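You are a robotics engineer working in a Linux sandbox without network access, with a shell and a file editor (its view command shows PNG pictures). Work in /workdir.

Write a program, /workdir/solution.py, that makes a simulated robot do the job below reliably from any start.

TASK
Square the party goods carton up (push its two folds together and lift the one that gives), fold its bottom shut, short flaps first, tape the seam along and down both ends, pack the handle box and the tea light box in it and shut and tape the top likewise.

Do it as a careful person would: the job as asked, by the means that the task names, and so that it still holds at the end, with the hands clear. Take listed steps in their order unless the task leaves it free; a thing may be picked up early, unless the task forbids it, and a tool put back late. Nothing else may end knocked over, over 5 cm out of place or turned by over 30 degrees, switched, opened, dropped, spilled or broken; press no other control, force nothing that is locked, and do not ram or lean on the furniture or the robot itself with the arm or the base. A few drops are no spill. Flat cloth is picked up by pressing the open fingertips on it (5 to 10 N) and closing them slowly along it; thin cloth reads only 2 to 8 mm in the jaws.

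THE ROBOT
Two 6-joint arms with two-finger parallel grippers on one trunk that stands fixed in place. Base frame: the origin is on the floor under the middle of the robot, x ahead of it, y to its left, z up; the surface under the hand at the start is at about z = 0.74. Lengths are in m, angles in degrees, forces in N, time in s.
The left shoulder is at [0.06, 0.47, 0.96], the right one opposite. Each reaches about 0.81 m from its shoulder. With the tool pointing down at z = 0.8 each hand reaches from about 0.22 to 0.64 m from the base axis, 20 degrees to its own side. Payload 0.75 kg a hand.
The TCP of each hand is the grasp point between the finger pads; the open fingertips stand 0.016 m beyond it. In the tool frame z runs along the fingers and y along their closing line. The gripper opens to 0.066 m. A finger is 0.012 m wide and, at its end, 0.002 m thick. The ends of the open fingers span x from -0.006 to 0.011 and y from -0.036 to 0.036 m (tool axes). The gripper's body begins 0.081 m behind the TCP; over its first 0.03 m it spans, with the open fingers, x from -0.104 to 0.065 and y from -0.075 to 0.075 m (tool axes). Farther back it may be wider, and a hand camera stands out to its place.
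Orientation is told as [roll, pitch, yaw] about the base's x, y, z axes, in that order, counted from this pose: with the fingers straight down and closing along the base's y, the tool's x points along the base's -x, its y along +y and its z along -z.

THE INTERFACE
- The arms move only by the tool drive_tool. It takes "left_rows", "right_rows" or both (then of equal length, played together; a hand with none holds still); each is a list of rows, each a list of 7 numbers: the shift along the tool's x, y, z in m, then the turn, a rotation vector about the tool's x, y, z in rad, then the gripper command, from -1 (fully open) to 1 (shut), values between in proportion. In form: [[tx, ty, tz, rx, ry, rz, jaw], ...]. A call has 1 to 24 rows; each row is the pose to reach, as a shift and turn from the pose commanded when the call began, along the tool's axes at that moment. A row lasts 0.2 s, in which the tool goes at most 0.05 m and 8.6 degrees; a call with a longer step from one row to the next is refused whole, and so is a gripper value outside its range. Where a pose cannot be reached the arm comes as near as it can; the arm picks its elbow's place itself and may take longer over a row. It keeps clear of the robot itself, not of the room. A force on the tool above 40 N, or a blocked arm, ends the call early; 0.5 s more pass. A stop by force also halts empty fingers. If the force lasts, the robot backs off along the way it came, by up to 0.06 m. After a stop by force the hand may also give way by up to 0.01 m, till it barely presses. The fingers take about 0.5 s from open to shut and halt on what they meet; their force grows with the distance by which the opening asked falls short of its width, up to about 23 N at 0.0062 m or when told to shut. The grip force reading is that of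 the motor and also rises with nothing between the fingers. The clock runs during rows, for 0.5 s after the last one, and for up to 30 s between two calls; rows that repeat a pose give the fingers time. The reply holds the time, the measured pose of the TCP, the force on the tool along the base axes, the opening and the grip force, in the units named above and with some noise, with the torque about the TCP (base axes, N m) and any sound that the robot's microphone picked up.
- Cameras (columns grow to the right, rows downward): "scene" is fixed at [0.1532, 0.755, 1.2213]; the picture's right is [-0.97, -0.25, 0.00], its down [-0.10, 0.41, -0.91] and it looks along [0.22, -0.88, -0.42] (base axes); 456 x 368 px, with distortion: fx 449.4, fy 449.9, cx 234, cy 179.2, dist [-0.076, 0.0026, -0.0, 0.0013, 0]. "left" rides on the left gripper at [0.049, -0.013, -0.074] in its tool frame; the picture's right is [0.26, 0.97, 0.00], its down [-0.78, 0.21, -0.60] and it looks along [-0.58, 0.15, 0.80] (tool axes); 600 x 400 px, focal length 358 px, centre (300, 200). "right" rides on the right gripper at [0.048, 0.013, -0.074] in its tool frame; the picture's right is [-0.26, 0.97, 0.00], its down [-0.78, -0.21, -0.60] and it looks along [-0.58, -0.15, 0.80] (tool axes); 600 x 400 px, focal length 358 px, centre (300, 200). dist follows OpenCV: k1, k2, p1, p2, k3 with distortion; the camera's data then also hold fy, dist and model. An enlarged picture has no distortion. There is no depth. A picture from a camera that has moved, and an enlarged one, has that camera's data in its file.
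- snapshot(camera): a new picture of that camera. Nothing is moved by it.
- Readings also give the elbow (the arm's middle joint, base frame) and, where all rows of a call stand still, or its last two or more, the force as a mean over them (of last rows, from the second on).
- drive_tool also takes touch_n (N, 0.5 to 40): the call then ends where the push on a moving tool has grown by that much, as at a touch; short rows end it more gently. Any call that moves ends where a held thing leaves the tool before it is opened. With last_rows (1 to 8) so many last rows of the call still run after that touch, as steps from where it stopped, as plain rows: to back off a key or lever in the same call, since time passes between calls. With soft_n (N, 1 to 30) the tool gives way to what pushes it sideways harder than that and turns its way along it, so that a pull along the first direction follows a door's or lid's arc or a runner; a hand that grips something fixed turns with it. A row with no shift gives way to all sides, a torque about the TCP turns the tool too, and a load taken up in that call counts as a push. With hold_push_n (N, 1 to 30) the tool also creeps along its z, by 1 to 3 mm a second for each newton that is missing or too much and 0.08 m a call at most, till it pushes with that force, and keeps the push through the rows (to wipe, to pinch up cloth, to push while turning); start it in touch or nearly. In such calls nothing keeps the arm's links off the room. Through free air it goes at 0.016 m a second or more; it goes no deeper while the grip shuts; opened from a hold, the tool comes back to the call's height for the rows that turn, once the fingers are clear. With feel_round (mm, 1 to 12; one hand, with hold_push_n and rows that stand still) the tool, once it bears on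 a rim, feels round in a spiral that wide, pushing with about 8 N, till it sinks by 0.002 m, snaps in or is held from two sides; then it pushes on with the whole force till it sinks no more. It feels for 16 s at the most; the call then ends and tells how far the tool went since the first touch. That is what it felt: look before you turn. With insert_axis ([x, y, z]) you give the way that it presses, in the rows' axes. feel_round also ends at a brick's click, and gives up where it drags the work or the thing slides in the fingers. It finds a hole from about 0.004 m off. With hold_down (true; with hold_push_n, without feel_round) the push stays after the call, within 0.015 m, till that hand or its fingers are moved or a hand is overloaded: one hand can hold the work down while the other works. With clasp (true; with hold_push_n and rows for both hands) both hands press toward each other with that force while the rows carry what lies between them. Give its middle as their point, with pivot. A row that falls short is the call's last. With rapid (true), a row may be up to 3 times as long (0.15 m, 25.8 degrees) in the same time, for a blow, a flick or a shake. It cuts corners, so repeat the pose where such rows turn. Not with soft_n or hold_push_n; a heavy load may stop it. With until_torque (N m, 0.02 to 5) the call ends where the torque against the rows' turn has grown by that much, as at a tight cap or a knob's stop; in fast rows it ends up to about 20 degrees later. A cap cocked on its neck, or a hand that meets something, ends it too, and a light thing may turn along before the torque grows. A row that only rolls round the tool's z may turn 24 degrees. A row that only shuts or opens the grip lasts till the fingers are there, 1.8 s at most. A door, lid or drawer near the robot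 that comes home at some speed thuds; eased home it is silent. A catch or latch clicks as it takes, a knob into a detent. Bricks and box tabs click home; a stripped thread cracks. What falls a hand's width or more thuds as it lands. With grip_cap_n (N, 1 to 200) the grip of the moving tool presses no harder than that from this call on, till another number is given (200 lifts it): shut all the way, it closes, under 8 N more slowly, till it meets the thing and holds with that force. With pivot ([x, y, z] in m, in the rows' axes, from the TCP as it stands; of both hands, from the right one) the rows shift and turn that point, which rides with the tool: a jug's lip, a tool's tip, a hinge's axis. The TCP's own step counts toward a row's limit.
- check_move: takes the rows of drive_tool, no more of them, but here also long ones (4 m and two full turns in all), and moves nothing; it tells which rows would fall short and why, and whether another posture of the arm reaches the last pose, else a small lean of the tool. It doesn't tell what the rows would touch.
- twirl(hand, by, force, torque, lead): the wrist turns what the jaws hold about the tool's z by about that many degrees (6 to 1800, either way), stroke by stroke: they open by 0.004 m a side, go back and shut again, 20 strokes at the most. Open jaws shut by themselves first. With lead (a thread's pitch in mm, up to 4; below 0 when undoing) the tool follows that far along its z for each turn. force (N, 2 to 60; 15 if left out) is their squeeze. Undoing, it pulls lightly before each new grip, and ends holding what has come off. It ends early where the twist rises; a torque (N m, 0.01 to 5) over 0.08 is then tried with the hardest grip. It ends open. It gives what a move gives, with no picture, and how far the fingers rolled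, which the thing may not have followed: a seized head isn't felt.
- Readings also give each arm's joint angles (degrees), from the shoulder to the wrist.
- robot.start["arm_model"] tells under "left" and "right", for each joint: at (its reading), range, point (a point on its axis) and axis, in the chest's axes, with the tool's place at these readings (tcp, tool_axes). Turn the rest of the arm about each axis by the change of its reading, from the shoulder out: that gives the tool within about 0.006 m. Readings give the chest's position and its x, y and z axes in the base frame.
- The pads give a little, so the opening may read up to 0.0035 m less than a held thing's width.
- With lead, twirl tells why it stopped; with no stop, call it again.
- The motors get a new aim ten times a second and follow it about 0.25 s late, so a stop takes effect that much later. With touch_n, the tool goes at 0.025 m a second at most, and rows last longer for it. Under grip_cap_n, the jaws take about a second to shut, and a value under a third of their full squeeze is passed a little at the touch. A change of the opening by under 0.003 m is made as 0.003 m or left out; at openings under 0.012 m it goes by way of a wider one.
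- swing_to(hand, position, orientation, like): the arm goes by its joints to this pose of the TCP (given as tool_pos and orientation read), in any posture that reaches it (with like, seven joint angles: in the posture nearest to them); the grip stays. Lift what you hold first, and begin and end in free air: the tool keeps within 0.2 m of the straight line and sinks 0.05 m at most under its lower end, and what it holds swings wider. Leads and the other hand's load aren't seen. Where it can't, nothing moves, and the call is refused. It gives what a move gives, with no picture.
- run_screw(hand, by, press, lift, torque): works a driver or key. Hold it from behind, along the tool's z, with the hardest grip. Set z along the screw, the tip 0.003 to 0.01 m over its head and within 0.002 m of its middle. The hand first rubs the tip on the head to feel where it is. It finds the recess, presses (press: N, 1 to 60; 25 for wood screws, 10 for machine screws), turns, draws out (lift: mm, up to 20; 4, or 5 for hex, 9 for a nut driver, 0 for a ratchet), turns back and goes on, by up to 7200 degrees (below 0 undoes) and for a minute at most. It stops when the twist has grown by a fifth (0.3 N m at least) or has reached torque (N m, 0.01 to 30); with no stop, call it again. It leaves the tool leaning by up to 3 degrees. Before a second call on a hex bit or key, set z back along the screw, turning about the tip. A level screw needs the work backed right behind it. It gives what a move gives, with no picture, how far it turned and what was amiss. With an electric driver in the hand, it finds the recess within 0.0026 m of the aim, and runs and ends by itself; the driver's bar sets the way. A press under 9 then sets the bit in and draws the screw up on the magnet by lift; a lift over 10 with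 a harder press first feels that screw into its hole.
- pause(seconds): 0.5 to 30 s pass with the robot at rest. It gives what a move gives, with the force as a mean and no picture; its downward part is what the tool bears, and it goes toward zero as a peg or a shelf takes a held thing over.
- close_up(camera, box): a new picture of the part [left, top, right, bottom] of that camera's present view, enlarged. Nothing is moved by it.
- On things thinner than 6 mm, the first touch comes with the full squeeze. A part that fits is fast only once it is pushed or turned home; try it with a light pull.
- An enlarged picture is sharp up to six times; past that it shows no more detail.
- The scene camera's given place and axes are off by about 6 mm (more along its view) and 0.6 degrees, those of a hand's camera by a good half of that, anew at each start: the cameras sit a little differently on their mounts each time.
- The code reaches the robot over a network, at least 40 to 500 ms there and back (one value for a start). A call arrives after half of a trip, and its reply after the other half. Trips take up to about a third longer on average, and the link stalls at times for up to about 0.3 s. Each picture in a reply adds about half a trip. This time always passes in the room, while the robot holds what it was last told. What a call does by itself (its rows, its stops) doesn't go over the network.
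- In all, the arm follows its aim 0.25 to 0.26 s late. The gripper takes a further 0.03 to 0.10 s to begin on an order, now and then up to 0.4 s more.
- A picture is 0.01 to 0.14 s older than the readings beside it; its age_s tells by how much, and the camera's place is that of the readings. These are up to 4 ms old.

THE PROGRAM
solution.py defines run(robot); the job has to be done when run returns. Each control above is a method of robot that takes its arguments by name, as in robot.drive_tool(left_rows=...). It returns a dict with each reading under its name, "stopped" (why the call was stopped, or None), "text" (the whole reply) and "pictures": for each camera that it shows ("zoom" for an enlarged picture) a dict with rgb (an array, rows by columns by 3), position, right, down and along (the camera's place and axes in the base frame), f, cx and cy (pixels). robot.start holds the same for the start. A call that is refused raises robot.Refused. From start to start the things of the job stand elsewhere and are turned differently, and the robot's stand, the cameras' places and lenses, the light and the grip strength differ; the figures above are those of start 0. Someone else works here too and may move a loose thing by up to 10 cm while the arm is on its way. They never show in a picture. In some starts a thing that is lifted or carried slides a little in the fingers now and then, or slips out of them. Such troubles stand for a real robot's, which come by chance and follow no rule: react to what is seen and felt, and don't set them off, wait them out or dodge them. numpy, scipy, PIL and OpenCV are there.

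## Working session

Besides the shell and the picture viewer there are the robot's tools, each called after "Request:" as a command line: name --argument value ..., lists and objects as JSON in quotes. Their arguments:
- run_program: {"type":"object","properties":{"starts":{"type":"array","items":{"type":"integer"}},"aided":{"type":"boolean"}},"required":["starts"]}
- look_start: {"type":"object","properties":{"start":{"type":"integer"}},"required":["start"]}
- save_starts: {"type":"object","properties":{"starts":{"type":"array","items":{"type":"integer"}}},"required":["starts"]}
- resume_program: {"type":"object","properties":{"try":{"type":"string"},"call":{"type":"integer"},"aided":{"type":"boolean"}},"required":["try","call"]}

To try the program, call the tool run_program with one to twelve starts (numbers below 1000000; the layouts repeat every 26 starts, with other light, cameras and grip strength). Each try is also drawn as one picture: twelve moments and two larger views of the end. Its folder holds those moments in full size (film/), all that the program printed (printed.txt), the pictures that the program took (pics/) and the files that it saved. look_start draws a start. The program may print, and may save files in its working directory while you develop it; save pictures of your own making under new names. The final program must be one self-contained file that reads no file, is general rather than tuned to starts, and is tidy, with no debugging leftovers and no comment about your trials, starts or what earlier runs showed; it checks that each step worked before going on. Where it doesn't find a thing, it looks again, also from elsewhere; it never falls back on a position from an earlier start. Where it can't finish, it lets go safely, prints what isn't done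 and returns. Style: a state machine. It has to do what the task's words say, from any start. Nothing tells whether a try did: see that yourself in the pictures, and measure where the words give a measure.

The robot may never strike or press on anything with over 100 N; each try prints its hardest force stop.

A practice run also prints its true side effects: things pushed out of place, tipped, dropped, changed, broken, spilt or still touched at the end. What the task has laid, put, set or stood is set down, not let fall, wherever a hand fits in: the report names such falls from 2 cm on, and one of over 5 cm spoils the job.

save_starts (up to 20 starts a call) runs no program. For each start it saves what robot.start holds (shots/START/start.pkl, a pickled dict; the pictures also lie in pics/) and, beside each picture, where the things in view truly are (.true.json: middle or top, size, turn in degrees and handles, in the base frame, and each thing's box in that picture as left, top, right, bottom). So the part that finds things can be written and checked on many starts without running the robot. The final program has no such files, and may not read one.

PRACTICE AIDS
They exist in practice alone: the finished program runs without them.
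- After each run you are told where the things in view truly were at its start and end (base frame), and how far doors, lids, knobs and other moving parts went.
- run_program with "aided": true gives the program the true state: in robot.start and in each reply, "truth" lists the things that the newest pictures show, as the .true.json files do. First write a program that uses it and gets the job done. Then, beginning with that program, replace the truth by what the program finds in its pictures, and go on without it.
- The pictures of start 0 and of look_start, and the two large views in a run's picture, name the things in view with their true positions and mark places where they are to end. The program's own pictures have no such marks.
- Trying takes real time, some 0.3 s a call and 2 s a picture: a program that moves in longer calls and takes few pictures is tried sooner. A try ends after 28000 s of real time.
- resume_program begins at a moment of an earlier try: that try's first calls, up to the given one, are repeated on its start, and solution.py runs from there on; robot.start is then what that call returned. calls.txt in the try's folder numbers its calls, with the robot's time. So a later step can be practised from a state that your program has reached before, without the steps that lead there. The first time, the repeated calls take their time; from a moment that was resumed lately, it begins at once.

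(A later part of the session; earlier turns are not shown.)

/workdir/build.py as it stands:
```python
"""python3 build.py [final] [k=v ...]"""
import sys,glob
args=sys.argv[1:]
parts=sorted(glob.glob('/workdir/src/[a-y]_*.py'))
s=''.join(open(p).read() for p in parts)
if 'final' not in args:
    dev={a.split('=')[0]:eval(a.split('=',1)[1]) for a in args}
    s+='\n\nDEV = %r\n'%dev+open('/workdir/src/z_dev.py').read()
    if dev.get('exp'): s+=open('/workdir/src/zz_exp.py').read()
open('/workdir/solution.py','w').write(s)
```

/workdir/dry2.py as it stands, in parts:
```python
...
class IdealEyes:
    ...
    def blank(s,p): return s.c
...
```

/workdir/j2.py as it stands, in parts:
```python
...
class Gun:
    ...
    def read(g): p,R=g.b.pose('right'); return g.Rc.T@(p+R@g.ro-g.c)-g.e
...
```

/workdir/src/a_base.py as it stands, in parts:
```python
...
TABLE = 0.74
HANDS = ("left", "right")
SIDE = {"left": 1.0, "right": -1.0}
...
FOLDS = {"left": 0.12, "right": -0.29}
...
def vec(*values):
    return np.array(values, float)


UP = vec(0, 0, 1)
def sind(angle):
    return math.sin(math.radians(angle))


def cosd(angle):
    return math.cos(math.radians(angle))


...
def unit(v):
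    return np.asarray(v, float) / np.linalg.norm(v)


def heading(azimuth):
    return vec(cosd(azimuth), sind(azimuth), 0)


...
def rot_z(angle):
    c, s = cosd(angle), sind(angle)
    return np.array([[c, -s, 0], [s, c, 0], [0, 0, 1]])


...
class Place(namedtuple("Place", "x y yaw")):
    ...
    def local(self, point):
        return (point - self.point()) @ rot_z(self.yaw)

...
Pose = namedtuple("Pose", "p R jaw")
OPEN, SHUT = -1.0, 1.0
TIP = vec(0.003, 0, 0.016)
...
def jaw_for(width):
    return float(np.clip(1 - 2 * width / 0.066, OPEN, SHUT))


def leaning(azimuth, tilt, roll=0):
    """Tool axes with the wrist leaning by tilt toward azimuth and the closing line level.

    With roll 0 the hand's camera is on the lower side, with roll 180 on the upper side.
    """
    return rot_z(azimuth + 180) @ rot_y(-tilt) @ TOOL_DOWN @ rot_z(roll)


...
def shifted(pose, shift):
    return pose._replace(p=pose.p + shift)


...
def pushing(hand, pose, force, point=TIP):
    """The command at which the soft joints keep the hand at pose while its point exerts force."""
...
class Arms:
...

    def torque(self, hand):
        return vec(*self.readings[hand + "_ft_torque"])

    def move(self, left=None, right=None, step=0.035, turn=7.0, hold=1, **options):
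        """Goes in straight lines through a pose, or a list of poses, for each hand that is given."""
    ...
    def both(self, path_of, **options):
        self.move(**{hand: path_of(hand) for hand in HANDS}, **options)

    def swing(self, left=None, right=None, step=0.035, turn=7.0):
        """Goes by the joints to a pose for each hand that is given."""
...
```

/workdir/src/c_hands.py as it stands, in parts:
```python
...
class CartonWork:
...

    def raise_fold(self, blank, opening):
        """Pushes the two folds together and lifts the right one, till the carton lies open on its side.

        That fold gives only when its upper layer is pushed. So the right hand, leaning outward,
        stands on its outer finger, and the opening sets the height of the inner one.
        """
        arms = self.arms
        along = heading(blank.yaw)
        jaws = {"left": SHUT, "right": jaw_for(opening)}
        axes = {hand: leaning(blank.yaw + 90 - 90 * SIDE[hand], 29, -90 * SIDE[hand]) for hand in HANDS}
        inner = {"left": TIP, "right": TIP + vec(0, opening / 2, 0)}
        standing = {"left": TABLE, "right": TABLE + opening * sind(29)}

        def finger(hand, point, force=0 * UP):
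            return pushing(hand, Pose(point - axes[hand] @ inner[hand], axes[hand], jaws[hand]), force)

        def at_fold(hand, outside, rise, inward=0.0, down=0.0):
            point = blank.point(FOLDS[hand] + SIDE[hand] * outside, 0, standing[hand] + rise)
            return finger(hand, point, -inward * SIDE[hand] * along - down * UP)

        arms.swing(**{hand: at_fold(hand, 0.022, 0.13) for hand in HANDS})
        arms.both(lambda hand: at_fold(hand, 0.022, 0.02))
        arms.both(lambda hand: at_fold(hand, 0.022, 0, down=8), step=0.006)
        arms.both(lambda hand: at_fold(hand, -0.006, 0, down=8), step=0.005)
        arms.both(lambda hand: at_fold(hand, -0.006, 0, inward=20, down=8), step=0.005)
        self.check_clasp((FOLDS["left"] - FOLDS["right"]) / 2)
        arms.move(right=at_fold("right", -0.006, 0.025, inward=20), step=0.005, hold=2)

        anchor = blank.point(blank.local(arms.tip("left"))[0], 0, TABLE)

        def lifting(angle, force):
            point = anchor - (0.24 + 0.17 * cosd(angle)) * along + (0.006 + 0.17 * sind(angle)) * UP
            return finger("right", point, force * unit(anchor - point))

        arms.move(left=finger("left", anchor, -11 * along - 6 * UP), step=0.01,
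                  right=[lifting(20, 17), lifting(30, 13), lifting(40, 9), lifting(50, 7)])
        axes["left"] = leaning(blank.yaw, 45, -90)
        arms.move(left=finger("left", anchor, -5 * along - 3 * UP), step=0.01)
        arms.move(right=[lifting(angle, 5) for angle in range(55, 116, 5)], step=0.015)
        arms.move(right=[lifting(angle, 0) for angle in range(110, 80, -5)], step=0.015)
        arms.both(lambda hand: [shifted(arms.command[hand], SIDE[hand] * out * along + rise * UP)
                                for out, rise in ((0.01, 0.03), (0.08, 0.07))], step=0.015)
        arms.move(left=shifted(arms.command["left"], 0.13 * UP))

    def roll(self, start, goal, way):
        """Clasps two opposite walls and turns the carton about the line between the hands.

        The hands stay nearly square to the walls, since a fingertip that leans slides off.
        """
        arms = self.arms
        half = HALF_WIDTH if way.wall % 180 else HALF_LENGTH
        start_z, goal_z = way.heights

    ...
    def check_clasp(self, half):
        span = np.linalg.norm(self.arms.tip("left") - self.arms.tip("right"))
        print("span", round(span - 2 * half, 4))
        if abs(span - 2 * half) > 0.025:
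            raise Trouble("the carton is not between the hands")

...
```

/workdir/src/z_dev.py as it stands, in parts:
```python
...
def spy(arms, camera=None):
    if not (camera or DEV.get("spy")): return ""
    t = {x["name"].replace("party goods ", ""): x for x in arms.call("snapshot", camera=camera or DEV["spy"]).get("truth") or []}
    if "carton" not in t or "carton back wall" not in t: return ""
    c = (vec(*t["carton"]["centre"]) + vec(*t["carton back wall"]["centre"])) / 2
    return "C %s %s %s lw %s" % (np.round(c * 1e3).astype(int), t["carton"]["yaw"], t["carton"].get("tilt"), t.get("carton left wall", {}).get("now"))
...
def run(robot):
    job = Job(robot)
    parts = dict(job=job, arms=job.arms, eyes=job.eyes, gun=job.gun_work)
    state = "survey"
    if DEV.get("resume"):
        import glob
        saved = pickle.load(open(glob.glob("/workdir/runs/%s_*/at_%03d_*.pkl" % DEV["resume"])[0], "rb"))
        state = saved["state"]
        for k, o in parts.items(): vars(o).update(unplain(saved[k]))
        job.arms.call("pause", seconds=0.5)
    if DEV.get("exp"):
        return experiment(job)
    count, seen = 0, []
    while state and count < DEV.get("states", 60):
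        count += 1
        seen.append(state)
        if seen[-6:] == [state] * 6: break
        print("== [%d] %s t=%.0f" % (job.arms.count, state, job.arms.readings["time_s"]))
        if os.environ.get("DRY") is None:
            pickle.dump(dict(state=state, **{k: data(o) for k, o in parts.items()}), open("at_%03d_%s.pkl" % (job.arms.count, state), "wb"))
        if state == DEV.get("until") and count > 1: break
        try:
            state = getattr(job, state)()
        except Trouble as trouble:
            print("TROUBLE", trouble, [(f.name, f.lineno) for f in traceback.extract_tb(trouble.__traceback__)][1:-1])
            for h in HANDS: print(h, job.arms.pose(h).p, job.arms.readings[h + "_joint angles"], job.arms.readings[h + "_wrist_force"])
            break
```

Request:
run_program --starts '[13,14,3,21,17,0]' --aided true

```text
start 13: the program ran to its end; ended at 109 s after 76 calls; force stops 1, the hardest at 43 N; side effects: none; picture: runs/069_start13/film.png
truly, at the start (base frame, m): party goods carton middle [0.43, -0.03, 0.742], turned -90.0 degrees; handle box middle [0.366, 0.178, 0.759], turned 103.0 degrees; party goods carton inside top [0.375, -0.03, 0.828], turned -90.0 degrees; tea light box middle [0.586, 0.275, 0.758], turned 90.0 degrees; party goods carton back bottom flap middle [0.326, -0.2, 0.752], turned to 0.0 degrees (shut 90.0, open 0.0); party goods carton front bottom flap middle [0.326, -0.03, 0.742], turned to 0.0 degrees (shut 90.0, open 0.0); party goods carton left bottom flap middle [0.33, 0.005, 0.749], turned to 0.0 degrees (shut 90.0, open 0.0); party goods carton left wall middle [0.43, 0.005, 0.749], turned to 2.0 degrees (shut 90.0, open 0.0); party goods carton back wall middle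 [0.43, -0.2, 0.752], turned to 178.0 degrees (shut 90.0, open 0.0); party goods carton left top flap middle [0.53, 0.005, 0.749], turned to 0.0 degrees (shut 90.0, open 0.0); party goods carton back top flap middle [0.534, -0.2, 0.752], turned to 0.0 degrees (shut 90.0, open 0.0); party goods carton front top flap middle [0.534, -0.03, 0.742], turned to 0.0 degrees (shut 90.0, open 0.0)
truly, at the end (base frame, m): party goods carton middle [0.391, 0.015, 0.742], turned -90.0 degrees; handle box middle [0.372, 0.313, 0.759], turned -2.0 degrees; party goods carton inside top [0.337, 0.015, 0.828], turned -90.0 degrees; tea light box middle [0.554, 0.314, 0.758], turned -2.0 degrees; party goods carton left wall middle [0.392, 0.05, 0.749], turned to 2.0 degrees (shut 90.0, open 0.0); party goods carton right wall middle [0.39, -0.19, 0.745], turned to 2.0 degrees (shut 90.0, open 0.0); party goods carton left bottom flap middle [0.292, 0.051, 0.749], turned to 0.0 degrees (shut 90.0, open 0.0); party goods carton left top flap middle [0.492, 0.049, 0.749], turned to 0.0 degrees (shut 90.0, open 0.0); party goods carton back wall middle [0.39, -0.155, 0.752], turned to 178.0 degrees (shut 90.0, open 0.0); party goods carton front bottom flap middle [0.288, 0.016, 0.742], turned to 0.1 degrees (shut 90.0, open 0.0); party goods carton front top flap middle [0.495, 0.014, 0.742], turned to 0.0 degrees (shut 90.0, open 0.0); party goods carton back bottom flap middle [0.286, -0.154, 0.752], turned to 0.0 degrees (shut 90.0, open 0.0); party goods carton back top flap middle [0.494, -0.156, 0.752], turned to 0.0 degrees (shut 90.0, open 0.0); blue tape gun middle [0.454, -0.501, 0.769], turned 10.0 degrees
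truly, parts that move: party goods carton back bottom flap turns from 90 (shut) to 0 (open) degrees: 0 at the start, 0 to 0 on the way, 0 at the end; party goods carton front bottom flap turns from 90 (shut) to 0 (open) degrees: 0 at the start, 0 to 0.1 on the way, 0.1 at the end; party goods carton left bottom flap turns from 90 (shut) to 0 (open) degrees: 0 at the start, 0 to 0 on the way, 0 at the end; party goods carton left wall turns from 90 (shut) to 0 (open) degrees: 2 at the start, 2 to 2 on the way, 2 at the end; party goods carton back wall turns from 90 (shut) to 0 (open) degrees: 178 at the start, 178 to 178 on the way, 178 at the end; party goods carton left top flap turns from 90 (shut) to 0 (open) degrees: 0 at the start, 0 to 0 on the way, 0 at the end; party goods carton back top flap turns from 90 (shut) to 0 (open) degrees: 0 at the start, 0 to 0 on the way, 0 at the end; party goods carton front top flap turns from 90 (shut) to 0 (open) degrees: 0 at the start, 0 to 0 on the way, 0 at the end
== [0] survey t=0
== [4] make_room t=3
park handle box Place(x=0.366, y=0.178, yaw=103.0) Grasp(flip=0, pitch=10, roll=0, offset=0) Place(x=0.365, y=np.float64(0.3226716685515244), yaw=0)
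== [27] make_room t=40
park tea light box Place(x=0.586, y=0.275, yaw=90.0) Grasp(flip=0, pitch=10, roll=0, offset=0) Place(x=0.55, y=np.float64(0.3226716685515244), yaw=0)
== [54] make_room t=78
== [58] place_blank t=81
    C [0.43, -0.03, 0.742] -90.0 0 bbf=0 btf=0 bw=178 fbf=0 ftf=0 lbf=0 ltf=0 lw=2 rbf=-0
== [68] place_blank t=97
    C [0.391, 0.015, 0.742] -90.0 0 bbf=0 btf=0 bw=178 fbf=0 ftf=0 lbf=0 ltf=0 lw=2 rbf=0 rtf=-0 rw=2
== [72] square_up t=100
TROUBLE stopped in row 4 (left hand): the force on the tool passed its limit at 43 N (the readings are from after the stop) [('square_up', 902), ('raise_fold', 400), ('both', 288), ('move', 272), ('_traced', 1111)]
left [0.3936 0.1636 0.7604] [31.8, 33.9, 0.0, 109.7, 53.2, 31.8, -12.9] [0.9, 1.5, 5.5]
right [ 0.394  -0.3101  0.7639] [10.1, 27.7, 0.0, 122.9, 54.9, 37.2, -35.8] [-0.7, -0.2, 4.5]

start 14: the program crashed; ended at 5 s after 4 calls; force stops 0; side effects: none; picture: runs/069_start14/film.png
truly, at the start (base frame, m): party goods carton middle [0.442, -0.072, 0.742], turned -72.0 degrees; handle box middle [0.407, 0.299, 0.759], turned 96.0 degrees; party goods carton inside top [0.39, -0.089, 0.828], turned -72.0 degrees; tea light box middle [0.561, 0.269, 0.758], turned 33.0 degrees; party goods carton left bottom flap middle [0.336, -0.07, 0.749], turned to 0.0 degrees (shut 90.0, open 0.0); party goods carton front bottom flap middle [0.343, -0.104, 0.742], turned to 0.0 degrees (shut 90.0, open 0.0); party goods carton left wall middle [0.431, -0.039, 0.749], turned to 2.0 degrees (shut 90.0, open 0.0); party goods carton back bottom flap middle [0.396, -0.266, 0.752], turned to 0.0 degrees (shut 90.0, open 0.0); party goods carton back wall middle [0.495, -0.234, 0.752],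 turned to 178.0 degrees (shut 90.0, open 0.0); party goods carton left top flap middle [0.526, -0.008, 0.749], turned to 0.0 degrees (shut 90.0, open 0.0); party goods carton front top flap middle [0.541, -0.04, 0.742], turned to 0.0 degrees (shut 90.0, open 0.0); party goods carton back top flap middle [0.594, -0.201, 0.752], turned to -0.0 degrees (shut 90.0, open 0.0)
truly, at the end (base frame, m): party goods carton middle [0.442, -0.072, 0.742], turned -72.0 degrees; handle box middle [0.407, 0.299, 0.759], turned 96.0 degrees; party goods carton inside top [0.39, -0.089, 0.828], turned -72.0 degrees; tea light box middle [0.561, 0.269, 0.758], turned 33.0 degrees; party goods carton back bottom flap middle [0.396, -0.266, 0.752], turned to 0.0 degrees (shut 90.0, open 0.0); party goods carton back wall middle [0.495, -0.234, 0.752], turned to 178.0 degrees (shut 90.0, open 0.0); party goods carton front bottom flap middle [0.343, -0.104, 0.742], turned to 0.0 degrees (shut 90.0, open 0.0); party goods carton left bottom flap middle [0.336, -0.07, 0.749], turned to 0.0 degrees (shut 90.0, open 0.0); party goods carton back top flap middle [0.594, -0.201, 0.752], turned to -0.0 degrees (shut 90.0, open 0.0)
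truly, parts that move: party goods carton left bottom flap turns from 90 (shut) to 0 (open) degrees: 0 at the start, 0 to 0 on the way, 0 at the end; party goods carton front bottom flap turns from 90 (shut) to 0 (open) degrees: 0 at the start, 0 to 0 on the way, 0 at the end; party goods carton left wall turns from 90 (shut) to 0 (open) degrees: 2 at the start, 2 to 2 on the way, 2 at the end; party goods carton back bottom flap turns from 90 (shut) to 0 (open) degrees: 0 at the start, 0 to 0 on the way, 0 at the end; party goods carton back wall turns from 90 (shut) to 0 (open) degrees: 178 at the start, 178 to 178 on the way, 178 at the end; party goods carton left top flap turns from 90 (shut) to 0 (open) degrees: 0 at the start, 0 to 0 on the way, 0 at the end; party goods carton front top flap turns from 90 (shut) to 0 (open) degrees: 0 at the start, 0 to 0 on the way, 0 at the end; party goods carton back top flap turns from 90 (shut) to 0 (open) degrees: -0 at the start, -0 to -0 on the way, -0 at the end
== [0] survey t=0
Traceback (most recent call last):
  File "solution.py", line 1161, in run
    state = getattr(job, state)()
  File "solution.py", line 851, in survey
    self.gun = self.gun_home = self.eyes.gun()
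                               ~~~~~~~~~~~~~^^
  File "solution.py", line 1018, in gun
    return self.gun_place()
           ~~~~~~~~~~~~~~^^
  File "solution.py", line 1013, in gun_place
    g = self.truth["blue tape gun"]
        ~~~~~~~~~~^^^^^^^^^^^^^^^^^
KeyError: 'blue tape gun'

start 3: the program crashed; ended at 5 s after 4 calls; force stops 0; side effects: none; picture: runs/069_start3/film.png
truly, at the start (base frame, m): party goods carton middle [0.53, -0.24, 0.742], turned -103.0 degrees; handle box middle [0.357, 0.129, 0.759], turned 51.0 degrees; party goods carton inside top [0.477, -0.227, 0.828], turned -103.0 degrees; tea light box middle [0.533, 0.037, 0.758], turned -1.0 degrees; party goods carton front bottom flap middle [0.429, -0.216, 0.742], turned to 0.0 degrees (shut 90.0, open 0.0); party goods carton left bottom flap middle [0.441, -0.183, 0.749], turned to 0.0 degrees (shut 90.0, open 0.0); party goods carton back bottom flap middle [0.39, -0.381, 0.752], turned to 0.0 degrees (shut 90.0, open 0.0); party goods carton right bottom flap middle [0.385, -0.416, 0.745], turned to -0.0 degrees (shut 90.0, open 0.0); party goods carton left wall middle [0.538, -0.206, 0.749], turned to 2.0 degrees (shut 90.0, open 0.0); party goods carton back wall middle [0.491, -0.405, 0.752], turned to 178.0 degrees (shut 90.0, open 0.0); party goods carton left top flap middle [0.635, -0.229, 0.749], turned to 0.0 degrees (shut 90.0, open 0.0); party goods carton front top flap middle [0.631, -0.264, 0.742], turned to 0.0 degrees (shut 90.0, open 0.0); party goods carton back top flap middle [0.592, -0.429, 0.752], turned to 0.0 degrees (shut 90.0, open 0.0)
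truly, at the end (base frame, m): party goods carton middle [0.53, -0.24, 0.742], turned -103.0 degrees; handle box middle [0.357, 0.129, 0.759], turned 51.0 degrees; party goods carton inside top [0.477, -0.227, 0.828], turned -103.0 degrees; tea light box middle [0.533, 0.037, 0.758], turned -1.0 degrees; party goods carton back bottom flap middle [0.39, -0.381, 0.752], turned to 0.0 degrees (shut 90.0, open 0.0); party goods carton right bottom flap middle [0.385, -0.416, 0.745], turned to -0.0 degrees (shut 90.0, open 0.0); party goods carton front bottom flap middle [0.429, -0.216, 0.742], turned to 0.0 degrees (shut 90.0, open 0.0); party goods carton back wall middle [0.491, -0.405, 0.752], turned to 178.0 degrees (shut 90.0, open 0.0); party goods carton left bottom flap middle [0.441, -0.183, 0.749], turned to 0.0 degrees (shut 90.0, open 0.0); party goods carton left wall middle [0.538, -0.206, 0.749], turned to 2.0 degrees (shut 90.0, open 0.0); party goods carton back top flap middle [0.592, -0.429, 0.752], turned to 0.0 degrees (shut 90.0, open 0.0)
truly, parts that move: party goods carton front bottom flap turns from 90 (shut) to 0 (open) degrees: 0 at the start, 0 to 0 on the way, 0 at the end; party goods carton left bottom flap turns from 90 (shut) to 0 (open) degrees: 0 at the start, 0 to 0 on the way, 0 at the end; party goods carton back bottom flap turns from 90 (shut) to 0 (open) degrees: 0 at the start, 0 to 0 on the way, 0 at the end; party goods carton right bottom flap turns from 90 (shut) to 0 (open) degrees: -0 at the start, -0 to -0 on the way, -0 at the end; party goods carton left wall turns from 90 (shut) to 0 (open) degrees: 2 at the start, 2 to 2 on the way, 2 at the end; party goods carton back wall turns from 90 (shut) to 0 (open) degrees: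 178 at the start, 178 to 178 on the way, 178 at the end; party goods carton left top flap turns from 90 (shut) to 0 (open) degrees: 0 at the start, 0 to 0 on the way, 0 at the end; party goods carton front top flap turns from 90 (shut) to 0 (open) degrees: 0 at the start, 0 to 0 on the way, 0 at the end
== [0] survey t=0
Traceback (most recent call last):
  File "solution.py", line 1161, in run
    state = getattr(job, state)()
  File "solution.py", line 851, in survey
    self.gun = self.gun_home = self.eyes.gun()
                               ~~~~~~~~~~~~~^^
  File "solution.py", line 1018, in gun
    return self.gun_place()
           ~~~~~~~~~~~~~~^^
  File "solution.py", line 1013, in gun_place
    g = self.truth["blue tape gun"]
        ~~~~~~~~~~^^^^^^^^^^^^^^^^^
KeyError: 'blue tape gun'

start 21: the program crashed; ended at 4 s after 4 calls; force stops 0; side effects: none; picture: runs/069_start21/film.png
truly, at the start (base frame, m): party goods carton middle [0.421, -0.072, 0.742], turned -70.0 degrees; handle box middle [0.527, 0.256, 0.759], turned -52.0 degrees; party goods carton inside top [0.37, -0.091, 0.828], turned -70.0 degrees; tea light box middle [0.654, 0.102, 0.758], turned 23.0 degrees; party goods carton front bottom flap middle [0.324, -0.108, 0.742], turned to 0.0 degrees (shut 90.0, open 0.0); party goods carton left wall middle [0.409, -0.039, 0.749], turned to 2.0 degrees (shut 90.0, open 0.0); party goods carton left bottom flap middle [0.315, -0.074, 0.749], turned to 0.0 degrees (shut 90.0, open 0.0); party goods carton back wall middle [0.48, -0.231, 0.752], turned to 178.0 degrees (shut 90.0, open 0.0); party goods carton back bottom flap middle [0.383, -0.267, 0.752], turned to 0.0 degrees (shut 90.0, open 0.0); party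 goods carton front top flap middle [0.518, -0.035, 0.742], turned to 0.0 degrees (shut 90.0, open 0.0); party goods carton left top flap middle [0.502, -0.004, 0.749], turned to 0.0 degrees (shut 90.0, open 0.0); party goods carton back top flap middle [0.578, -0.194, 0.752], turned to 0.0 degrees (shut 90.0, open 0.0); carton leaflet middle [0.78, -0.219, 0.873], turned -91.0 degrees
truly, at the end (base frame, m): party goods carton middle [0.421, -0.072, 0.742], turned -70.0 degrees; handle box middle [0.527, 0.256, 0.759], turned -52.0 degrees; party goods carton inside top [0.37, -0.091, 0.828], turned -70.0 degrees; tea light box middle [0.654, 0.102, 0.758], turned 23.0 degrees; party goods carton back bottom flap middle [0.383, -0.267, 0.752], turned to 0.0 degrees (shut 90.0, open 0.0); cord end middle [0.341, 0.573, 0.746], turned 0.0 degrees; cord end middle [0.387, 0.573, 0.746], turned 180.0 degrees; party goods carton back wall middle [0.48, -0.231, 0.752], turned to 178.0 degrees (shut 90.0, open 0.0); party goods carton front bottom flap middle [0.324, -0.108, 0.742], turned to 0.0 degrees (shut 90.0, open 0.0); party goods carton left bottom flap middle [0.315, -0.074, 0.749], turned to 0.0 degrees (shut 90.0, open 0.0); small bucket middle [0.56, 0.644, 0.794], turned -102.0 degrees; party goods carton back top flap middle [0.578, -0.194, 0.752], turned to 0.0 degrees (shut 90.0, open 0.0); party goods carton left wall middle [0.409, -0.039, 0.749], turned to 2.0 degrees (shut 90.0, open 0.0)
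truly, parts that move: party goods carton front bottom flap turns from 90 (shut) to 0 (open) degrees: 0 at the start, 0 to 0 on the way, 0 at the end; party goods carton left wall turns from 90 (shut) to 0 (open) degrees: 2 at the start, 2 to 2 on the way, 2 at the end; party goods carton left bottom flap turns from 90 (shut) to 0 (open) degrees: 0 at the start, 0 to 0 on the way, 0 at the end; party goods carton back wall turns from 90 (shut) to 0 (open) degrees: 178 at the start, 178 to 178 on the way, 178 at the end; party goods carton back bottom flap turns from 90 (shut) to 0 (open) degrees: 0 at the start, 0 to 0 on the way, 0 at the end; party goods carton front top flap turns from 90 (shut) to 0 (open) degrees: 0 at the start, 0 to 0 on the way, 0 at the end; party goods carton left top flap turns from 90 (shut) to 0 (open) degrees: 0 at the start, 0 to 0 on the way, 0 at the end; party goods carton back top flap turns from 90 (shut) to 0 (open) degrees: 0 at the start, 0 to 0 on the way, 0 at the end
== [0] survey t=0
Traceback (most recent call last):
  File "solution.py", line 1161, in run
    state = getattr(job, state)()
  File "solution.py", line 851, in survey
    self.gun = self.gun_home = self.eyes.gun()
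                               ~~~~~~~~~~~~~^^
  File "solution.py", line 1018, in gun
    return self.gun_place()
           ~~~~~~~~~~~~~~^^
  File "solution.py", line 1013, in gun_place
    g = self.truth["blue tape gun"]
        ~~~~~~~~~~^^^^^^^^^^^^^^^^^
KeyError: 'blue tape gun'

start 17: the program ran to its end; ended at 117 s after 77 calls; force stops 1, the hardest at 45 N; side effects: none; picture: runs/069_start17/film.png
truly, at the start (base frame, m): party goods carton middle [0.404, -0.048, 0.742], turned -80.0 degrees; handle box middle [0.32, 0.164, 0.759], turned 39.0 degrees; party goods carton inside top [0.35, -0.057, 0.828], turned -80.0 degrees; tea light box middle [0.522, 0.239, 0.758], turned -4.0 degrees; party goods carton back bottom flap middle [0.33, -0.233, 0.752], turned to 0.0 degrees (shut 90.0, open 0.0); party goods carton front bottom flap middle [0.302, -0.065, 0.742], turned to 0.0 degrees (shut 90.0, open 0.0); party goods carton left bottom flap middle [0.3, -0.03, 0.749], turned to 0.0 degrees (shut 90.0, open 0.0); party goods carton back wall middle [0.433, -0.216, 0.752], turned to 178.0 degrees (shut 90.0, open 0.0); party goods carton left wall middle [0.398, -0.014, 0.749], turned to 2.0 degrees (shut 90.0, open 0.0); party goods carton back top flap middle [0.535, -0.198, 0.752], turned to 0.0 degrees (shut 90.0, open 0.0); party goods carton front top flap middle [0.507, -0.031, 0.742], turned to 0.0 degrees (shut 90.0, open 0.0); party goods carton left top flap middle [0.497, 0.003, 0.749], turned to 0.0 degrees (shut 90.0, open 0.0); blue tape gun middle [0.404, -0.501, 0.769], turned 10.0 degrees
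truly, at the end (base frame, m): party goods carton middle [0.39, 0.012, 0.742], turned -90.0 degrees; handle box middle [0.55, 0.322, 0.759], turned 0.0 degrees; party goods carton inside top [0.336, 0.012, 0.828], turned -90.0 degrees; tea light box middle [0.366, 0.321, 0.758], turned 0.0 degrees; party goods carton left wall middle [0.391, 0.047, 0.749], turned to 2.0 degrees (shut 90.0, open 0.0); party goods carton right wall middle [0.389, -0.194, 0.745], turned to 2.0 degrees (shut 90.0, open 0.0); party goods carton left top flap middle [0.49, 0.046, 0.749], turned to 0.0 degrees (shut 90.0, open 0.0); party goods carton left bottom flap middle [0.291, 0.047, 0.749], turned to 0.0 degrees (shut 90.0, open 0.0); party goods carton back wall middle [0.389, -0.158, 0.752], turned to 178.0 degrees (shut 90.0, open 0.0); party goods carton right top flap middle [0.489, -0.194, 0.745], turned to -0.0 degrees (shut 90.0, open 0.0); party goods carton front top flap middle [0.494, 0.011, 0.742], turned to 0.0 degrees (shut 90.0, open 0.0); party goods carton front bottom flap middle [0.286, 0.012, 0.742], turned to 0.1 degrees (shut 90.0, open 0.0); party goods carton back bottom flap middle [0.285, -0.158, 0.752], turned to 0.0 degrees (shut 90.0, open 0.0); party goods carton back top flap middle [0.493, -0.159, 0.752], turned to 0.0 degrees (shut 90.0, open 0.0); blue tape gun middle [0.404, -0.501, 0.769], turned 10.0 degrees; carton leaflet middle [0.764, -0.135, 0.873], turned -90.0 degrees
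truly, parts that move: party goods carton back bottom flap turns from 90 (shut) to 0 (open) degrees: 0 at the start, 0 to 0 on the way, 0 at the end; party goods carton front bottom flap turns from 90 (shut) to 0 (open) degrees: 0 at the start, 0 to 0.1 on the way, 0.1 at the end; party goods carton left bottom flap turns from 90 (shut) to 0 (open) degrees: 0 at the start, 0 to 0 on the way, 0 at the end; party goods carton back wall turns from 90 (shut) to 0 (open) degrees: 178 at the start, 178 to 178 on the way, 178 at the end; party goods carton left wall turns from 90 (shut) to 0 (open) degrees: 2 at the start, 2 to 2 on the way, 2 at the end; party goods carton back top flap turns from 90 (shut) to 0 (open) degrees: 0 at the start, 0 to 0 on the way, 0 at the end; party goods carton front top flap turns from 90 (shut) to 0 (open) degrees: 0 at the start, 0 to 0 on the way, 0 at the end; party goods carton left top flap turns from 90 (shut) to 0 (open) degrees: 0 at the start, 0 to 0 on the way, 0 at the end
== [0] survey t=0
== [4] make_room t=4
park handle box Place(x=0.32, y=0.164, yaw=39.0) Grasp(flip=0, pitch=10, roll=0, offset=0) Place(x=0.55, y=np.float64(0.3226716685515244), yaw=0)
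== [26] make_room t=41
park tea light box Place(x=0.522, y=0.239, yaw=-4.0) Grasp(flip=0, pitch=10, roll=0, offset=0) Place(x=0.365, y=np.float64(0.3226716685515244), yaw=0)
== [55] make_room t=82
== [59] place_blank t=86
    C [0.404, -0.048, 0.742] -80.0 0 bbf=0 btf=0 bw=178 fbf=0 ftf=0 lbf=0 ltf=0 lw=2 rbf=-0
== [69] place_blank t=104
    C [0.39, 0.012, 0.742] -90.0 0 bbf=0 btf=0 bw=178 fbf=0 ftf=0 lbf=0 ltf=0 lw=2 rbf=0 rtf=-0 rw=2
== [73] square_up t=107
TROUBLE stopped in row 6 (right hand): the force on the tool passed its limit at 45 N (the readings are from after the stop) [('square_up', 902), ('raise_fold', 400), ('both', 288), ('move', 272), ('_traced', 1111)]
left [0.3938 0.154  0.7518] [33.1, 35.8, 0.0, 108.0, 53.2, 31.1, -11.1] [4.2, -2.8, -0.4]
right [ 0.3941 -0.3139  0.7632] [9.5, 27.7, 0.0, 123.1, 54.7, 37.2, -34.9] [-0.2, 0.1, 3.4]

start 0: the program ran to its end; ended at 113 s after 74 calls; force stops 1, the hardest at 45 N; side effects: none; picture: runs/069_start0/film.png
truly, at the start (base frame, m): party goods carton middle [0.271, -0.126, 0.742], turned -64.0 degrees; handle box middle [0.27, 0.193, 0.759], turned -99.0 degrees; party goods carton inside top [0.222, -0.15, 0.828], turned -64.0 degrees; tea light box middle [0.443, 0.113, 0.758], turned -46.0 degrees; party goods carton left wall middle [0.255, -0.094, 0.749], turned to 2.0 degrees (shut 90.0, open 0.0); party goods carton back wall middle [0.345, -0.279, 0.752], turned to 178.0 degrees (shut 90.0, open 0.0); party goods carton front top flap middle [0.364, -0.08, 0.742], turned to 0.0 degrees (shut 90.0, open 0.0); party goods carton left top flap middle [0.345, -0.051, 0.749], turned to 0.0 degrees (shut 90.0, open 0.0); party goods carton back top flap middle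 [0.438, -0.233, 0.752], turned to 0.0 degrees (shut 90.0, open 0.0); party goods carton left bottom flap middle [0.165, -0.138, 0.749], turned to 0.0 degrees (shut 90.0, open 0.0); party goods carton back bottom flap middle [0.252, -0.324, 0.752], turned to 0.0 degrees (shut 90.0, open 0.0)
truly, at the end (base frame, m): party goods carton middle [0.372, -0.113, 0.742], turned -85.0 degrees; handle box middle [0.549, 0.211, 0.759], turned 1.0 degrees; party goods carton inside top [0.317, -0.118, 0.828], turned -85.0 degrees; tea light box middle [0.366, 0.212, 0.758], turned 2.0 degrees; party goods carton left wall middle [0.369, -0.078, 0.749], turned to 2.0 degrees (shut 90.0, open 0.0); party goods carton right wall middle [0.39, -0.317, 0.745], turned to 2.0 degrees (shut 90.0, open 0.0); party goods carton back wall middle [0.387, -0.282, 0.752], turned to 178.0 degrees (shut 90.0, open 0.0); party goods carton left top flap middle [0.468, -0.069, 0.749], turned to 0.0 degrees (shut 90.0, open 0.0); party goods carton left bottom flap middle [0.269, -0.087, 0.749], turned to 0.0 degrees (shut 90.0, open 0.0); party goods carton right top flap middle [0.49, -0.308, 0.745], turned to 0.1 degrees (shut 90.0, open 0.0); party goods carton front top flap middle [0.475, -0.103, 0.742], turned to 0.1 degrees (shut 90.0, open 0.0); party goods carton front bottom flap middle [0.268, -0.122, 0.742], turned to 0.0 degrees (shut 90.0, open 0.0); party goods carton back bottom flap middle [0.284, -0.291, 0.752], turned to 0.0 degrees (shut 90.0, open 0.0); party goods carton back top flap middle [0.49, -0.273, 0.752], turned to 0.0 degrees (shut 90.0, open 0.0); blue tape gun middle [0.374, -0.638, 0.769], turned 13.0 degrees; carton leaflet middle [0.694, -0.292, 0.873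], turned -97.0 degrees
truly, parts that move: party goods carton left wall turns from 90 (shut) to 0 (open) degrees: 2 at the start, 2 to 2 on the way, 2 at the end; party goods carton back wall turns from 90 (shut) to 0 (open) degrees: 178 at the start, 178 to 178 on the way, 178 at the end; party goods carton front top flap turns from 90 (shut) to 0 (open) degrees: 0 at the start, 0 to 0.1 on the way, 0.1 at the end; party goods carton left top flap turns from 90 (shut) to 0 (open) degrees: 0 at the start, 0 to 0 on the way, 0 at the end; party goods carton back top flap turns from 90 (shut) to 0 (open) degrees: 0 at the start, 0 to 0 on the way, 0 at the end; party goods carton left bottom flap turns from 90 (shut) to 0 (open) degrees: 0 at the start, 0 to 0 on the way, 0 at the end; party goods carton back bottom flap turns from 90 (shut) to 0 (open) degrees: 0 at the start, 0 to 0 on the way, 0 at the end; party goods carton front bottom flap turns from 90 (shut) to 0 (open) degrees: 0 at the start, 0 to 0 on the way, 0 at the end
== [0] survey t=0
== [4] make_room t=4
park handle box Place(x=0.27, y=0.193, yaw=-99.0) Grasp(flip=0, pitch=10, roll=0, offset=0) Place(x=0.55, y=0.215, yaw=0)
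== [29] make_room t=43
park tea light box Place(x=0.443, y=0.113, yaw=-46.0) Grasp(flip=0, pitch=10, roll=0, offset=0) Place(x=0.365, y=0.215, yaw=0)
== [51] make_room t=75
== [55] place_blank t=79
    C [0.271, -0.126, 0.742] -64.0 0 bbf=0 btf=0 bw=178 fbf=0 ftf=0 lbf=0 ltf=0 lw=2 rbf=-0 rw=2
== [65] place_blank t=97
    C [0.373, -0.096, 0.742] -86.0 0 bbf=0 btf=0 bw=178 fbf=0 ftf=0 lbf=0 ltf=0 lw=2 rbf=-0 rtf=0 rw=2
== [69] square_up t=100
TROUBLE stopped in row 5 (right hand): the force on the tool passed its limit at 45 N (the readings are from after the stop) [('square_up', 902), ('raise_fold', 401), ('both', 288), ('move', 272), ('_traced', 1111)]
left [0.3579 0.0201 0.7518] [50.2, 43.1, 0.0, 91.8, 39.7, 27.6, 20.9] [-3.2, -0.6, 3.1]
right [ 0.4009 -0.4177  0.7634] [-7.6, 28.0, 0.0, 121.7, 44.1, 44.1, -44.7] [0.2, 0.7, 1.3]
```

```bash
cd /workdir; for r in 069_start13 069_start17 069_start0 058_start7; do echo == $r; grep -h "raise_fold" runs/$r/trace.txt | head -6 | cut -c1-150; done; sed -n 398,402p runs/069_start0/solution.py;  grep -h "drag" runs/069_start0/trace.txt; grep -n "^STIFF" src/a_base.py
```

```text
== 069_start13
[73] raise_fold:397 l (392 156 875) d(1 -1 5) F(1 -2 4) w0 r (392 -303 879) d(1 3 4) F(1 0 4) w20  
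[74] raise_fold:398 l (393 154 765) d(2 -3 5) F(1 0 4) w0 r (394 -302 770) d(3 4 5) F(1 -0 3) w20  
[75] raise_fold:399 l (391 157 746) d(5 -4 14) F(-7 9 22) w0 r (391 -302 750) d(4 4 10) F(-6 -5 21) w19  
[76] raise_fold:400 l (390 156 746) d(4 23 15) F(1 2 6) w0 r (391 -302 750) d(4 -23 11) F(-1 -0 4) w20 stopped in row 4 (left hand): the force on the 
== 069_start17
[74] raise_fold:397 l (390 151 875) d(0 -3 5) F(1 0 3) w0 r (391 -307 879) d(1 2 4) F(1 0 4) w20  
[75] raise_fold:398 l (392 150 766) d(2 -4 6) F(0 -1 3) w0 r (394 -306 769) d(4 3 5) F(1 0 3) w20  
[76] raise_fold:399 l (387 153 738) d(2 -4 6) F(-1 -0 5) w0 r (391 -306 749) d(5 4 9) F(-4 -6 19) w19  
[77] raise_fold:400 l (391 146 738) d(5 16 7) F(4 -3 -0) w0 r (391 -306 749) d(5 -24 10) F(-0 0 3) w19 stopped in row 6 (right hand): the force on the
== 069_start0
[70] raise_fold:397 l (361 44 877) d(-2 -2 7) F(0 1 2) w0 r (397 -414 876) d(1 2 1) F(-0 0 3) w20  
[71] raise_fold:398 l (365 42 765) d(2 -4 5) F(-0 0 3) w0 r (400 -411 769) d(4 5 4) F(1 -1 3) w20  
[72] raise_fold:399 l (360 47 738) d(2 -4 9) F(-3 5 11) w0 r (397 -411 749) d(5 5 8) F(-1 -2 16) w19  
[73] raise_fold:400 l (371 27 738) d(10 4 9) F(-7 12 13) w0 r (398 -411 749) d(8 -23 8) F(-8 -19 28) w20  
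[74] raise_fold:401 l (355 12 738) d(17 17 -4) F(-3 -1 3) w0 r (398 -410 749) d(17 -50 9) F(0 1 1) w20 stopped in row 5 (right hand): the force on the
== 058_start7
        arms.both(lambda hand: at_fold(hand, 0.022, 0.02))
        arms.both(lambda hand: at_fold(hand, 0.022, 0, down=8), step=0.006)
        arms.both(lambda hand: at_fold(hand, -0.006, 0, down=8), step=0.005)
        arms.both(lambda hand: at_fold(hand, -0.006, 0, inward=20, down=8), step=0.005)
        self.check_clasp((FOLDS["left"] - FOLDS["right"]) / 2)
[60] drag:355 l (286 -40 874) d(0 2 3) F(-2 9 1) w0 r (403 -284 873) d(-1 -0 2) F(1 0 3) w0  
[61] drag:356 l (287 -43 772) d(2 -2 6) F(1 -1 4) w0 r (403 -283 769) d(-0 1 3) F(2 1 4) w0  
[62] drag:359 l (284 -38 748) d(2 -5 13) F(-5 9 10) w0 r (401 -285 753) d(2 2 10) F(-9 -6 21) w0  
[63] drag:360 l (425 -26 748) d(-9 -13 16) F(-10 10 14) w0 r (436 -289 753) d(2 4 11) F(-13 -7 22) w0  
[64] drag:361 l (436 -16 753) d(-4 4 -18) F(0 -1 -5) w0 r (435 -290 762) d(-5 0 -9) F(0 -0 -6) w0  
[65] drag:362 l (438 -20 856) d(-2 -0 -15) F(-1 -0 -4) w0 r (435 -291 862) d(-5 -1 -9) F(0 1 -5) w0  
121:STIFFNESS = vec(85, 240, 350, 140, 600, 20)
```

```bash
cd /workdir; for f in $(grep -l raise_fold runs/0[56]*/trace.txt); do echo == $f; grep -h "raise_fold" $f | head -14 | cut -c1-170; done | head -60; ls runs/05[4-8]*/at_*square*
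```

```text
== runs/055_start7/trace.txt
[34] raise_fold:367 l (390 118 874) d(3 1 4) F(2 -1 4) w0 r (388 -335 875) d(1 2 5) F(0 -1 3) w0 
[35] raise_fold:368 l (390 114 767) d(3 -3 7) F(1 -1 3) w0 r (388 -335 766) d(1 2 6) F(2 -0 3) w0 
[36] raise_fold:369 l (388 116 741) d(3 -3 6) F(0 0 3) w0 r (385 -334 739) d(-1 3 3) F(-2 -0 3) w0 
[37] raise_fold:372 l (388 108 744) d(1 1 3) F(-5 4 3) w0 r (382 -326 741) d(-5 1 -6) F(1 -0 -6) w0 
[38] raise_fold:373 l (386 106 742) d(0 -1 3) F(-4 2 3) w0 r (386 -325 747) d(-6 2 -6) F(-0 0 -6) w0 
[39] raise_fold:373 l (387 106 740) d(-0 -1 2) F(-4 4 4) w0 r (387 -324 748) d(-5 3 -5) F(-0 0 -5) w0 
[40] raise_fold:373 l (387 106 740) d(-0 -1 0) F(-5 4 2) w0 r (387 -324 748) d(-5 3 -4) F(-1 0 -2) w0 
[41] raise_fold:373 l (387 106 740) d(-0 -1 -1) F(-4 4 0) w0 r (388 -324 748) d(-3 3 -2) F(-0 -0 -2) w0 
[42] raise_fold:376 l (357 61 750) d(-2 4 -4) F(-1 3 -0) w0 r (375 -282 751) d(-4 1 -3) F(-1 1 -3) w0 
[43] raise_fold:377 r (375 -281 773) d(-3 1 -5) F(2 0 -5) w0 
[44] raise_fold:389 l (374 45 748) d(2 1 2) F(-5 5 1) w0 r (378 -278 869) d(-4 1 -6) F(0 0 -5) w0 
[45] raise_fold:391 l (384 49 747) d(4 -5 5) F(1 -1 2) w0 
[46] raise_fold:392 r (379 -104 899) d(-2 -1 2) F(-5 -4 1) w0 
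[47] raise_fold:393 r (388 -193 909) d(1 1 -6) F(7 4 -2) w0 
== runs/056_start7/trace.txt
[34] raise_fold:367 l (390 118 874) d(3 1 4) F(2 -1 4) w0 r (388 -335 875) d(1 2 5) F(0 -1 3) w0 
[35] raise_fold:368 l (390 114 767) d(3 -3 7) F(1 -1 3) w0 r (388 -335 766) d(1 2 6) F(2 -0 3) w0 
[36] raise_fold:369 l (388 116 741) d(3 -3 6) F(0 0 3) w0 r (385 -334 739) d(-1 3 3) F(-2 -0 3) w0 
[37] raise_fold:372 l (388 108 744) d(1 1 3) F(-5 4 3) w0 r (382 -326 741) d(-5 1 -6) F(1 -0 -6) w0 
[38] raise_fold:373 l (386 106 742) d(0 -1 3) F(-4 2 3) w0 r (386 -325 748) d(-5 2 -5) F(-0 0 -5) w0 
[39] raise_fold:373 l (387 106 740) d(-0 -1 2) F(-4 3 3) w0 r (387 -325 748) d(-5 2 -4) F(0 -0 -4) w0 
[40] raise_fold:373 l (387 106 740) d(-0 -1 1) F(-4 4 2) w0 r (387 -324 749) d(-5 3 -3) F(0 -0 -2) w0 
[41] raise_fold:373 l (387 107 740) d(-0 -0 -0) F(-4 3 0) w0 r (388 -324 749) d(-4 3 -1) F(-1 -2 -2) w0 
[42] raise_fold:375 l (361 64 743) d(2 2 2) F(-5 6 3) w0 r (379 -280 752) d(-2 2 -1) F(0 -1 -1) w0 
[43] raise_fold:378 r (378 -280 773) d(-3 2 -5) F(2 1 -5) w0 
[44] raise_fold:390 l (372 51 744) d(3 1 5) F(-4 6 5) w0 r (378 -275 869) d(-4 1 -6) F(1 -0 -6) w0 
[45] raise_fold:392 l (383 54 743) d(5 -5 5) F(2 -2 2) w0 
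[46] raise_fold:393 r (379 -101 898) d(-2 -1 2) F(-5 -5 1) w0 
[47] raise_fold:394 r (388 -190 909) d(1 1 -6) F(6 4 -3) w0 
== runs/057_start7/trace.txt
[34] raise_fold:377 l (389 117 874) d(2 0 4) F(2 -1 4) w0 r (387 -344 880) d(0 2 5) F(0 -0 3) w20 
[35] raise_fold:378 l (390 114 767) d(3 -3 7) F(1 -1 3) w0 r (388 -343 771) d(1 2 6) F(2 -0 3) w20 
[36] raise_fold:379 l (386 118 738) d(4 -3 7) F(0 2 6) w0 r (384 -343 744) d(1 3 3) F(-1 0 3) w20 
[37] raise_fold:380 l (393 105 738) d(11 12 7) F(-10 16 16) w0 r (381 -317 742) d(-1 2 2) F(-4 -3 4) w19 
[38] raise_fold:381 l (394 101 738) d(36 39 -3) F(-5 25 9) w0 r (384 -318 742) d(11 -26 -0) F(-4 -20 7) w16 
[39] raise_fold:383 r (385 -316 765) d(8 -26 -7) F(1 -16 -5) w16 
[40] raise_fold:391 l (394 100 738) d(22 14 -1) F(8 4 1) w0 r (385 -260 866) d(4 -10 -4) F(0 -5 -2) w19 
[41] raise_fold:394 l (389 97 740) d(9 4 2) F(2 3 1) w0 
[42] raise_fold:395 r (393 -91 891) d(12 -18 -0) F(-6 -13 1) w18 
[43] raise_fold:396 r (390 -161 910) d(3 3 -0) F(7 4 3) w20 
[44] raise_fold:397 l (380 173 804) d(0 -1 -5) F(6 -4 -6) w0 r (389 -242 976) d(2 2 -4) F(8 3 -0) w20 
[45] raise_fold:399 l (380 173 932) d(0 -1 -7) F(0 -1 -5) w0 
== runs/069_start0/trace.txt
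[70] raise_fold:397 l (361 44 877) d(-2 -2 7) F(0 1 2) w0 r (397 -414 876) d(1 2 1) F(-0 0 3) w20  
[71] raise_fold:398 l (365 42 765) d(2 -4 5) F(-0 0 3) w0 r (400 -411 769) d(4 5 4) F(1 -1 3) w20  
[72] raise_fold:399 l (360 47 738) d(2 -4 9) F(-3 5 11) w0 r (397 -411 749) d(5 5 8) F(-1 -2 16) w19  
[73] raise_fold:400 l (371 27 738) d(10 4 9) F(-7 12 13) w0 r (398 -411 749) d(8 -23 8) F(-8 -19 28) w20  
[74] raise_fold:401 l (355 12 738) d(17 17 -4) F(-3 -1 3) w0 r (398 -410 749) d(17 -50 9) F(0 1 1) w20 stopped in row 5 (right hand): the force on the tool passed its lim
== runs/069_start13/trace.txt
[73] raise_fold:397 l (392 156 875) d(1 -1 5) F(1 -2 4) w0 r (392 -303 879) d(1 3 4) F(1 0 4) w20  
[74] raise_fold:398 l (393 154 765) d(2 -3 5) F(1 0 4) w0 r (394 -302 770) d(3 4 5) F(1 -0 3) w20  
[75] raise_fold:399 l (391 157 746) d(5 -4 14) F(-7 9 22) w0 r (391 -302 750) d(4 4 10) F(-6 -5 21) w19  
[76] raise_fold:400 l (390 156 746) d(4 23 15) F(1 2 6) w0 r (391 -302 750) d(4 -23 11) F(-1 -0 4) w20 stopped in row 4 (left hand): the force on the tool passed its limi
== runs/069_start17/trace.txt
[74] raise_fold:397 l (390 151 875) d(0 -3 5) F(1 0 3) w0 r (391 -307 879) d(1 2 4) F(1 0 4) w20  
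[75] raise_fold:398 l (392 150 766) d(2 -4 6) F(0 -1 3) w0 r (394 -306 769) d(4 3 5) F(1 0 3) w20  
[76] raise_fold:399 l (387 153 738) d(2 -4 6) F(-1 -0 5) w0 r (391 -306 749) d(5 4 9) F(-4 -6 19) w19  
[77] raise_fold:400 l (391 146 738) d(5 16 7) F(4 -3 -0) w0 r (391 -306 749) d(5 -24 10) F(-0 0 3) w19 stopped in row 6 (right hand): the force on the tool passed its lim
runs/054_start7/at_032_square_up.pkl
runs/055_start7/at_033_square_up.pkl
runs/056_start7/at_033_square_up.pkl
runs/057_start7/at_033_square_up.pkl
```

```bash
cd /workdir; python3 - <<'E'
s=open('src/c_hands.py').read()
old=s[s.index("    def raise_fold("):s.index("    def roll(self")]
new='''    def raise_fold(self, blank, opening):
        """Pushes the two folds together and lifts the right one, till the carton lies open on its side.

        That fold gives only when its upper layer is pushed. So the right hand, leaning outward,
        stands on its outer finger, and the opening sets the height of the inner one.
        """
        arms = self.arms
        along = heading(blank.yaw)
        jaws = {"left": SHUT, "right": jaw_for(opening)}
        axes = {hand: leaning(blank.yaw + 90 - 90 * SIDE[hand], 29, -90 * SIDE[hand]) for hand in HANDS}
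        inner = {"left": TIP, "right": TIP + vec(0, opening / 2, 0)}
        standing = {"left": TABLE, "right": TABLE + opening * sind(29)}

        def finger(hand, point, inward=0.0, down=0.0):
            force = -inward * SIDE[hand] * along - down * UP
            return pushing(hand, Pose(point - axes[hand] @ inner[hand], axes[hand], jaws[hand]), force)

        def beside(hand, rise, down=0.0):
            return finger(hand, blank.point(FOLDS[hand] + SIDE[hand] * 0.018, 0, standing[hand] + rise), 0, down)

        def where(hand):
            pose = arms.pose(hand)
            return pose.p + pose.R @ inner[hand]

        arms.swing(**{hand: beside(hand, 0.13) for hand in HANDS})
        arms.both(lambda hand: beside(hand, 0.02))
        for rise in np.arange(0.002, -0.012, -0.003):
            hovering = [hand for hand in HANDS if rise > 0 or arms.force(hand)[2] < 9]
            if hovering:
                arms.move(**{hand: beside(hand, rise, 8) for hand in hovering}, step=0.006)
        floor, stop = where("left")[2], where("right")
        arms.move(right=finger("right", stop, 0, 12))

        def anchor(advance=0.0):
            return blank.point(blank.local(where("left"))[0] - advance, 0, floor)

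        for _ in range(9):
            before = anchor()
            arms.move(left=finger("left", anchor(0.003), 12, 4), step=0.008)
            if np.linalg.norm(anchor() - before) < 0.002:
                break
        self.check_clasp((FOLDS["left"] - FOLDS["right"]) / 2)
        jaws["right"] = jaw_for(opening + 0.004)
        arms.move(left=finger("left", anchor(), 26, 8), right=finger("right", stop, 20, 10), step=0.006, hold=2)
        arms.move(right=finger("right", where("right") + 0.025 * UP, 21), step=0.005, hold=2)

        corner, length = anchor(), np.linalg.norm(anchor() - where("right"))

        def lifting(angle, force):
            point = corner - (length - 0.17 + 0.17 * cosd(angle)) * along + (0.006 + 0.17 * sind(angle)) * UP
            inward, _, up = force * unit(corner - point) @ rot_z(blank.yaw)
            return finger("right", point, inward, -up)

        arms.move(left=finger("left", corner, 16, 6), right=[lifting(20, 18), lifting(30, 14), lifting(38, 11)],
                  step=0.01)
        print("gave", length - np.linalg.norm(anchor() - where("right")))
        if np.linalg.norm(anchor() - where("right")) > length - 0.01:
            arms.move(right=[lifting(25, 10), lifting(10, 10), lifting(2, 8)], step=0.01)
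        else:
            arms.move(left=finger("left", corner, 9, 5), right=lifting(50, 7), step=0.01)
            axes["left"] = leaning(blank.yaw, 45, -90)
            arms.move(left=finger("left", corner, 5, 3), step=0.01)
            arms.move(right=[lifting(angle, 5) for angle in range(55, 116, 5)], step=0.015)
            arms.move(right=[lifting(angle, 0) for angle in range(110, 80, -5)], step=0.015)
        arms.both(lambda hand: finger(hand, where(hand) + 0.004 * (UP + SIDE[hand] * along)), step=0.01)
        arms.both(lambda hand: [shifted(arms.command[hand], SIDE[hand] * out * along + rise * UP)
                                for out, rise in ((0.01, 0.03), (0.06, 0.09), (0.08, 0.2))], step=0.02)

'''
open('src/c_hands.py','w').write(s.replace(old,new))
s=open('src/a_base.py').read()
s=s.replace('''    def torque(self''','''    def force(self, hand):
        return vec(*self.readings[hand + "_wrist_force"])

    def torque(self''')
open('src/a_base.py','w').write(s)
s=open('src/z_dev.py').read()
s=s.replace('''    if "carton" not in t or "carton back wall" not in t: return ""
''','''    if "carton" not in t or "carton back wall" not in t: return str([(k, v["now"]) for k, v in t.items() if "wall" in k])
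''')
open('src/z_dev.py','w').write(s)
E
python3 build.py "resume=('069',72)" "spy='scene'" states=1; sed -i "s#/workdir/runs/%s_\*/at#/workdir/runs/%s*/at#" src/z_dev.py; python3 build.py "resume=('069_start13',72)" "spy='scene'" states=1;  python3 dry2.py 7 13; rm -f tape.txt
```

```text
7 t=78 == [23] square_up t=52 TROUBLE the left hand cannot reach [ 0.333 -0.145  0.737] [('square_up', 929), ('raise_fold', 423)]
13 t=84 == [24] square_up t=58 TROUBLE the left hand cannot reach [ 0.333 -0.145  0.737] [('square_up', 929), ('raise_fold', 423)]
```

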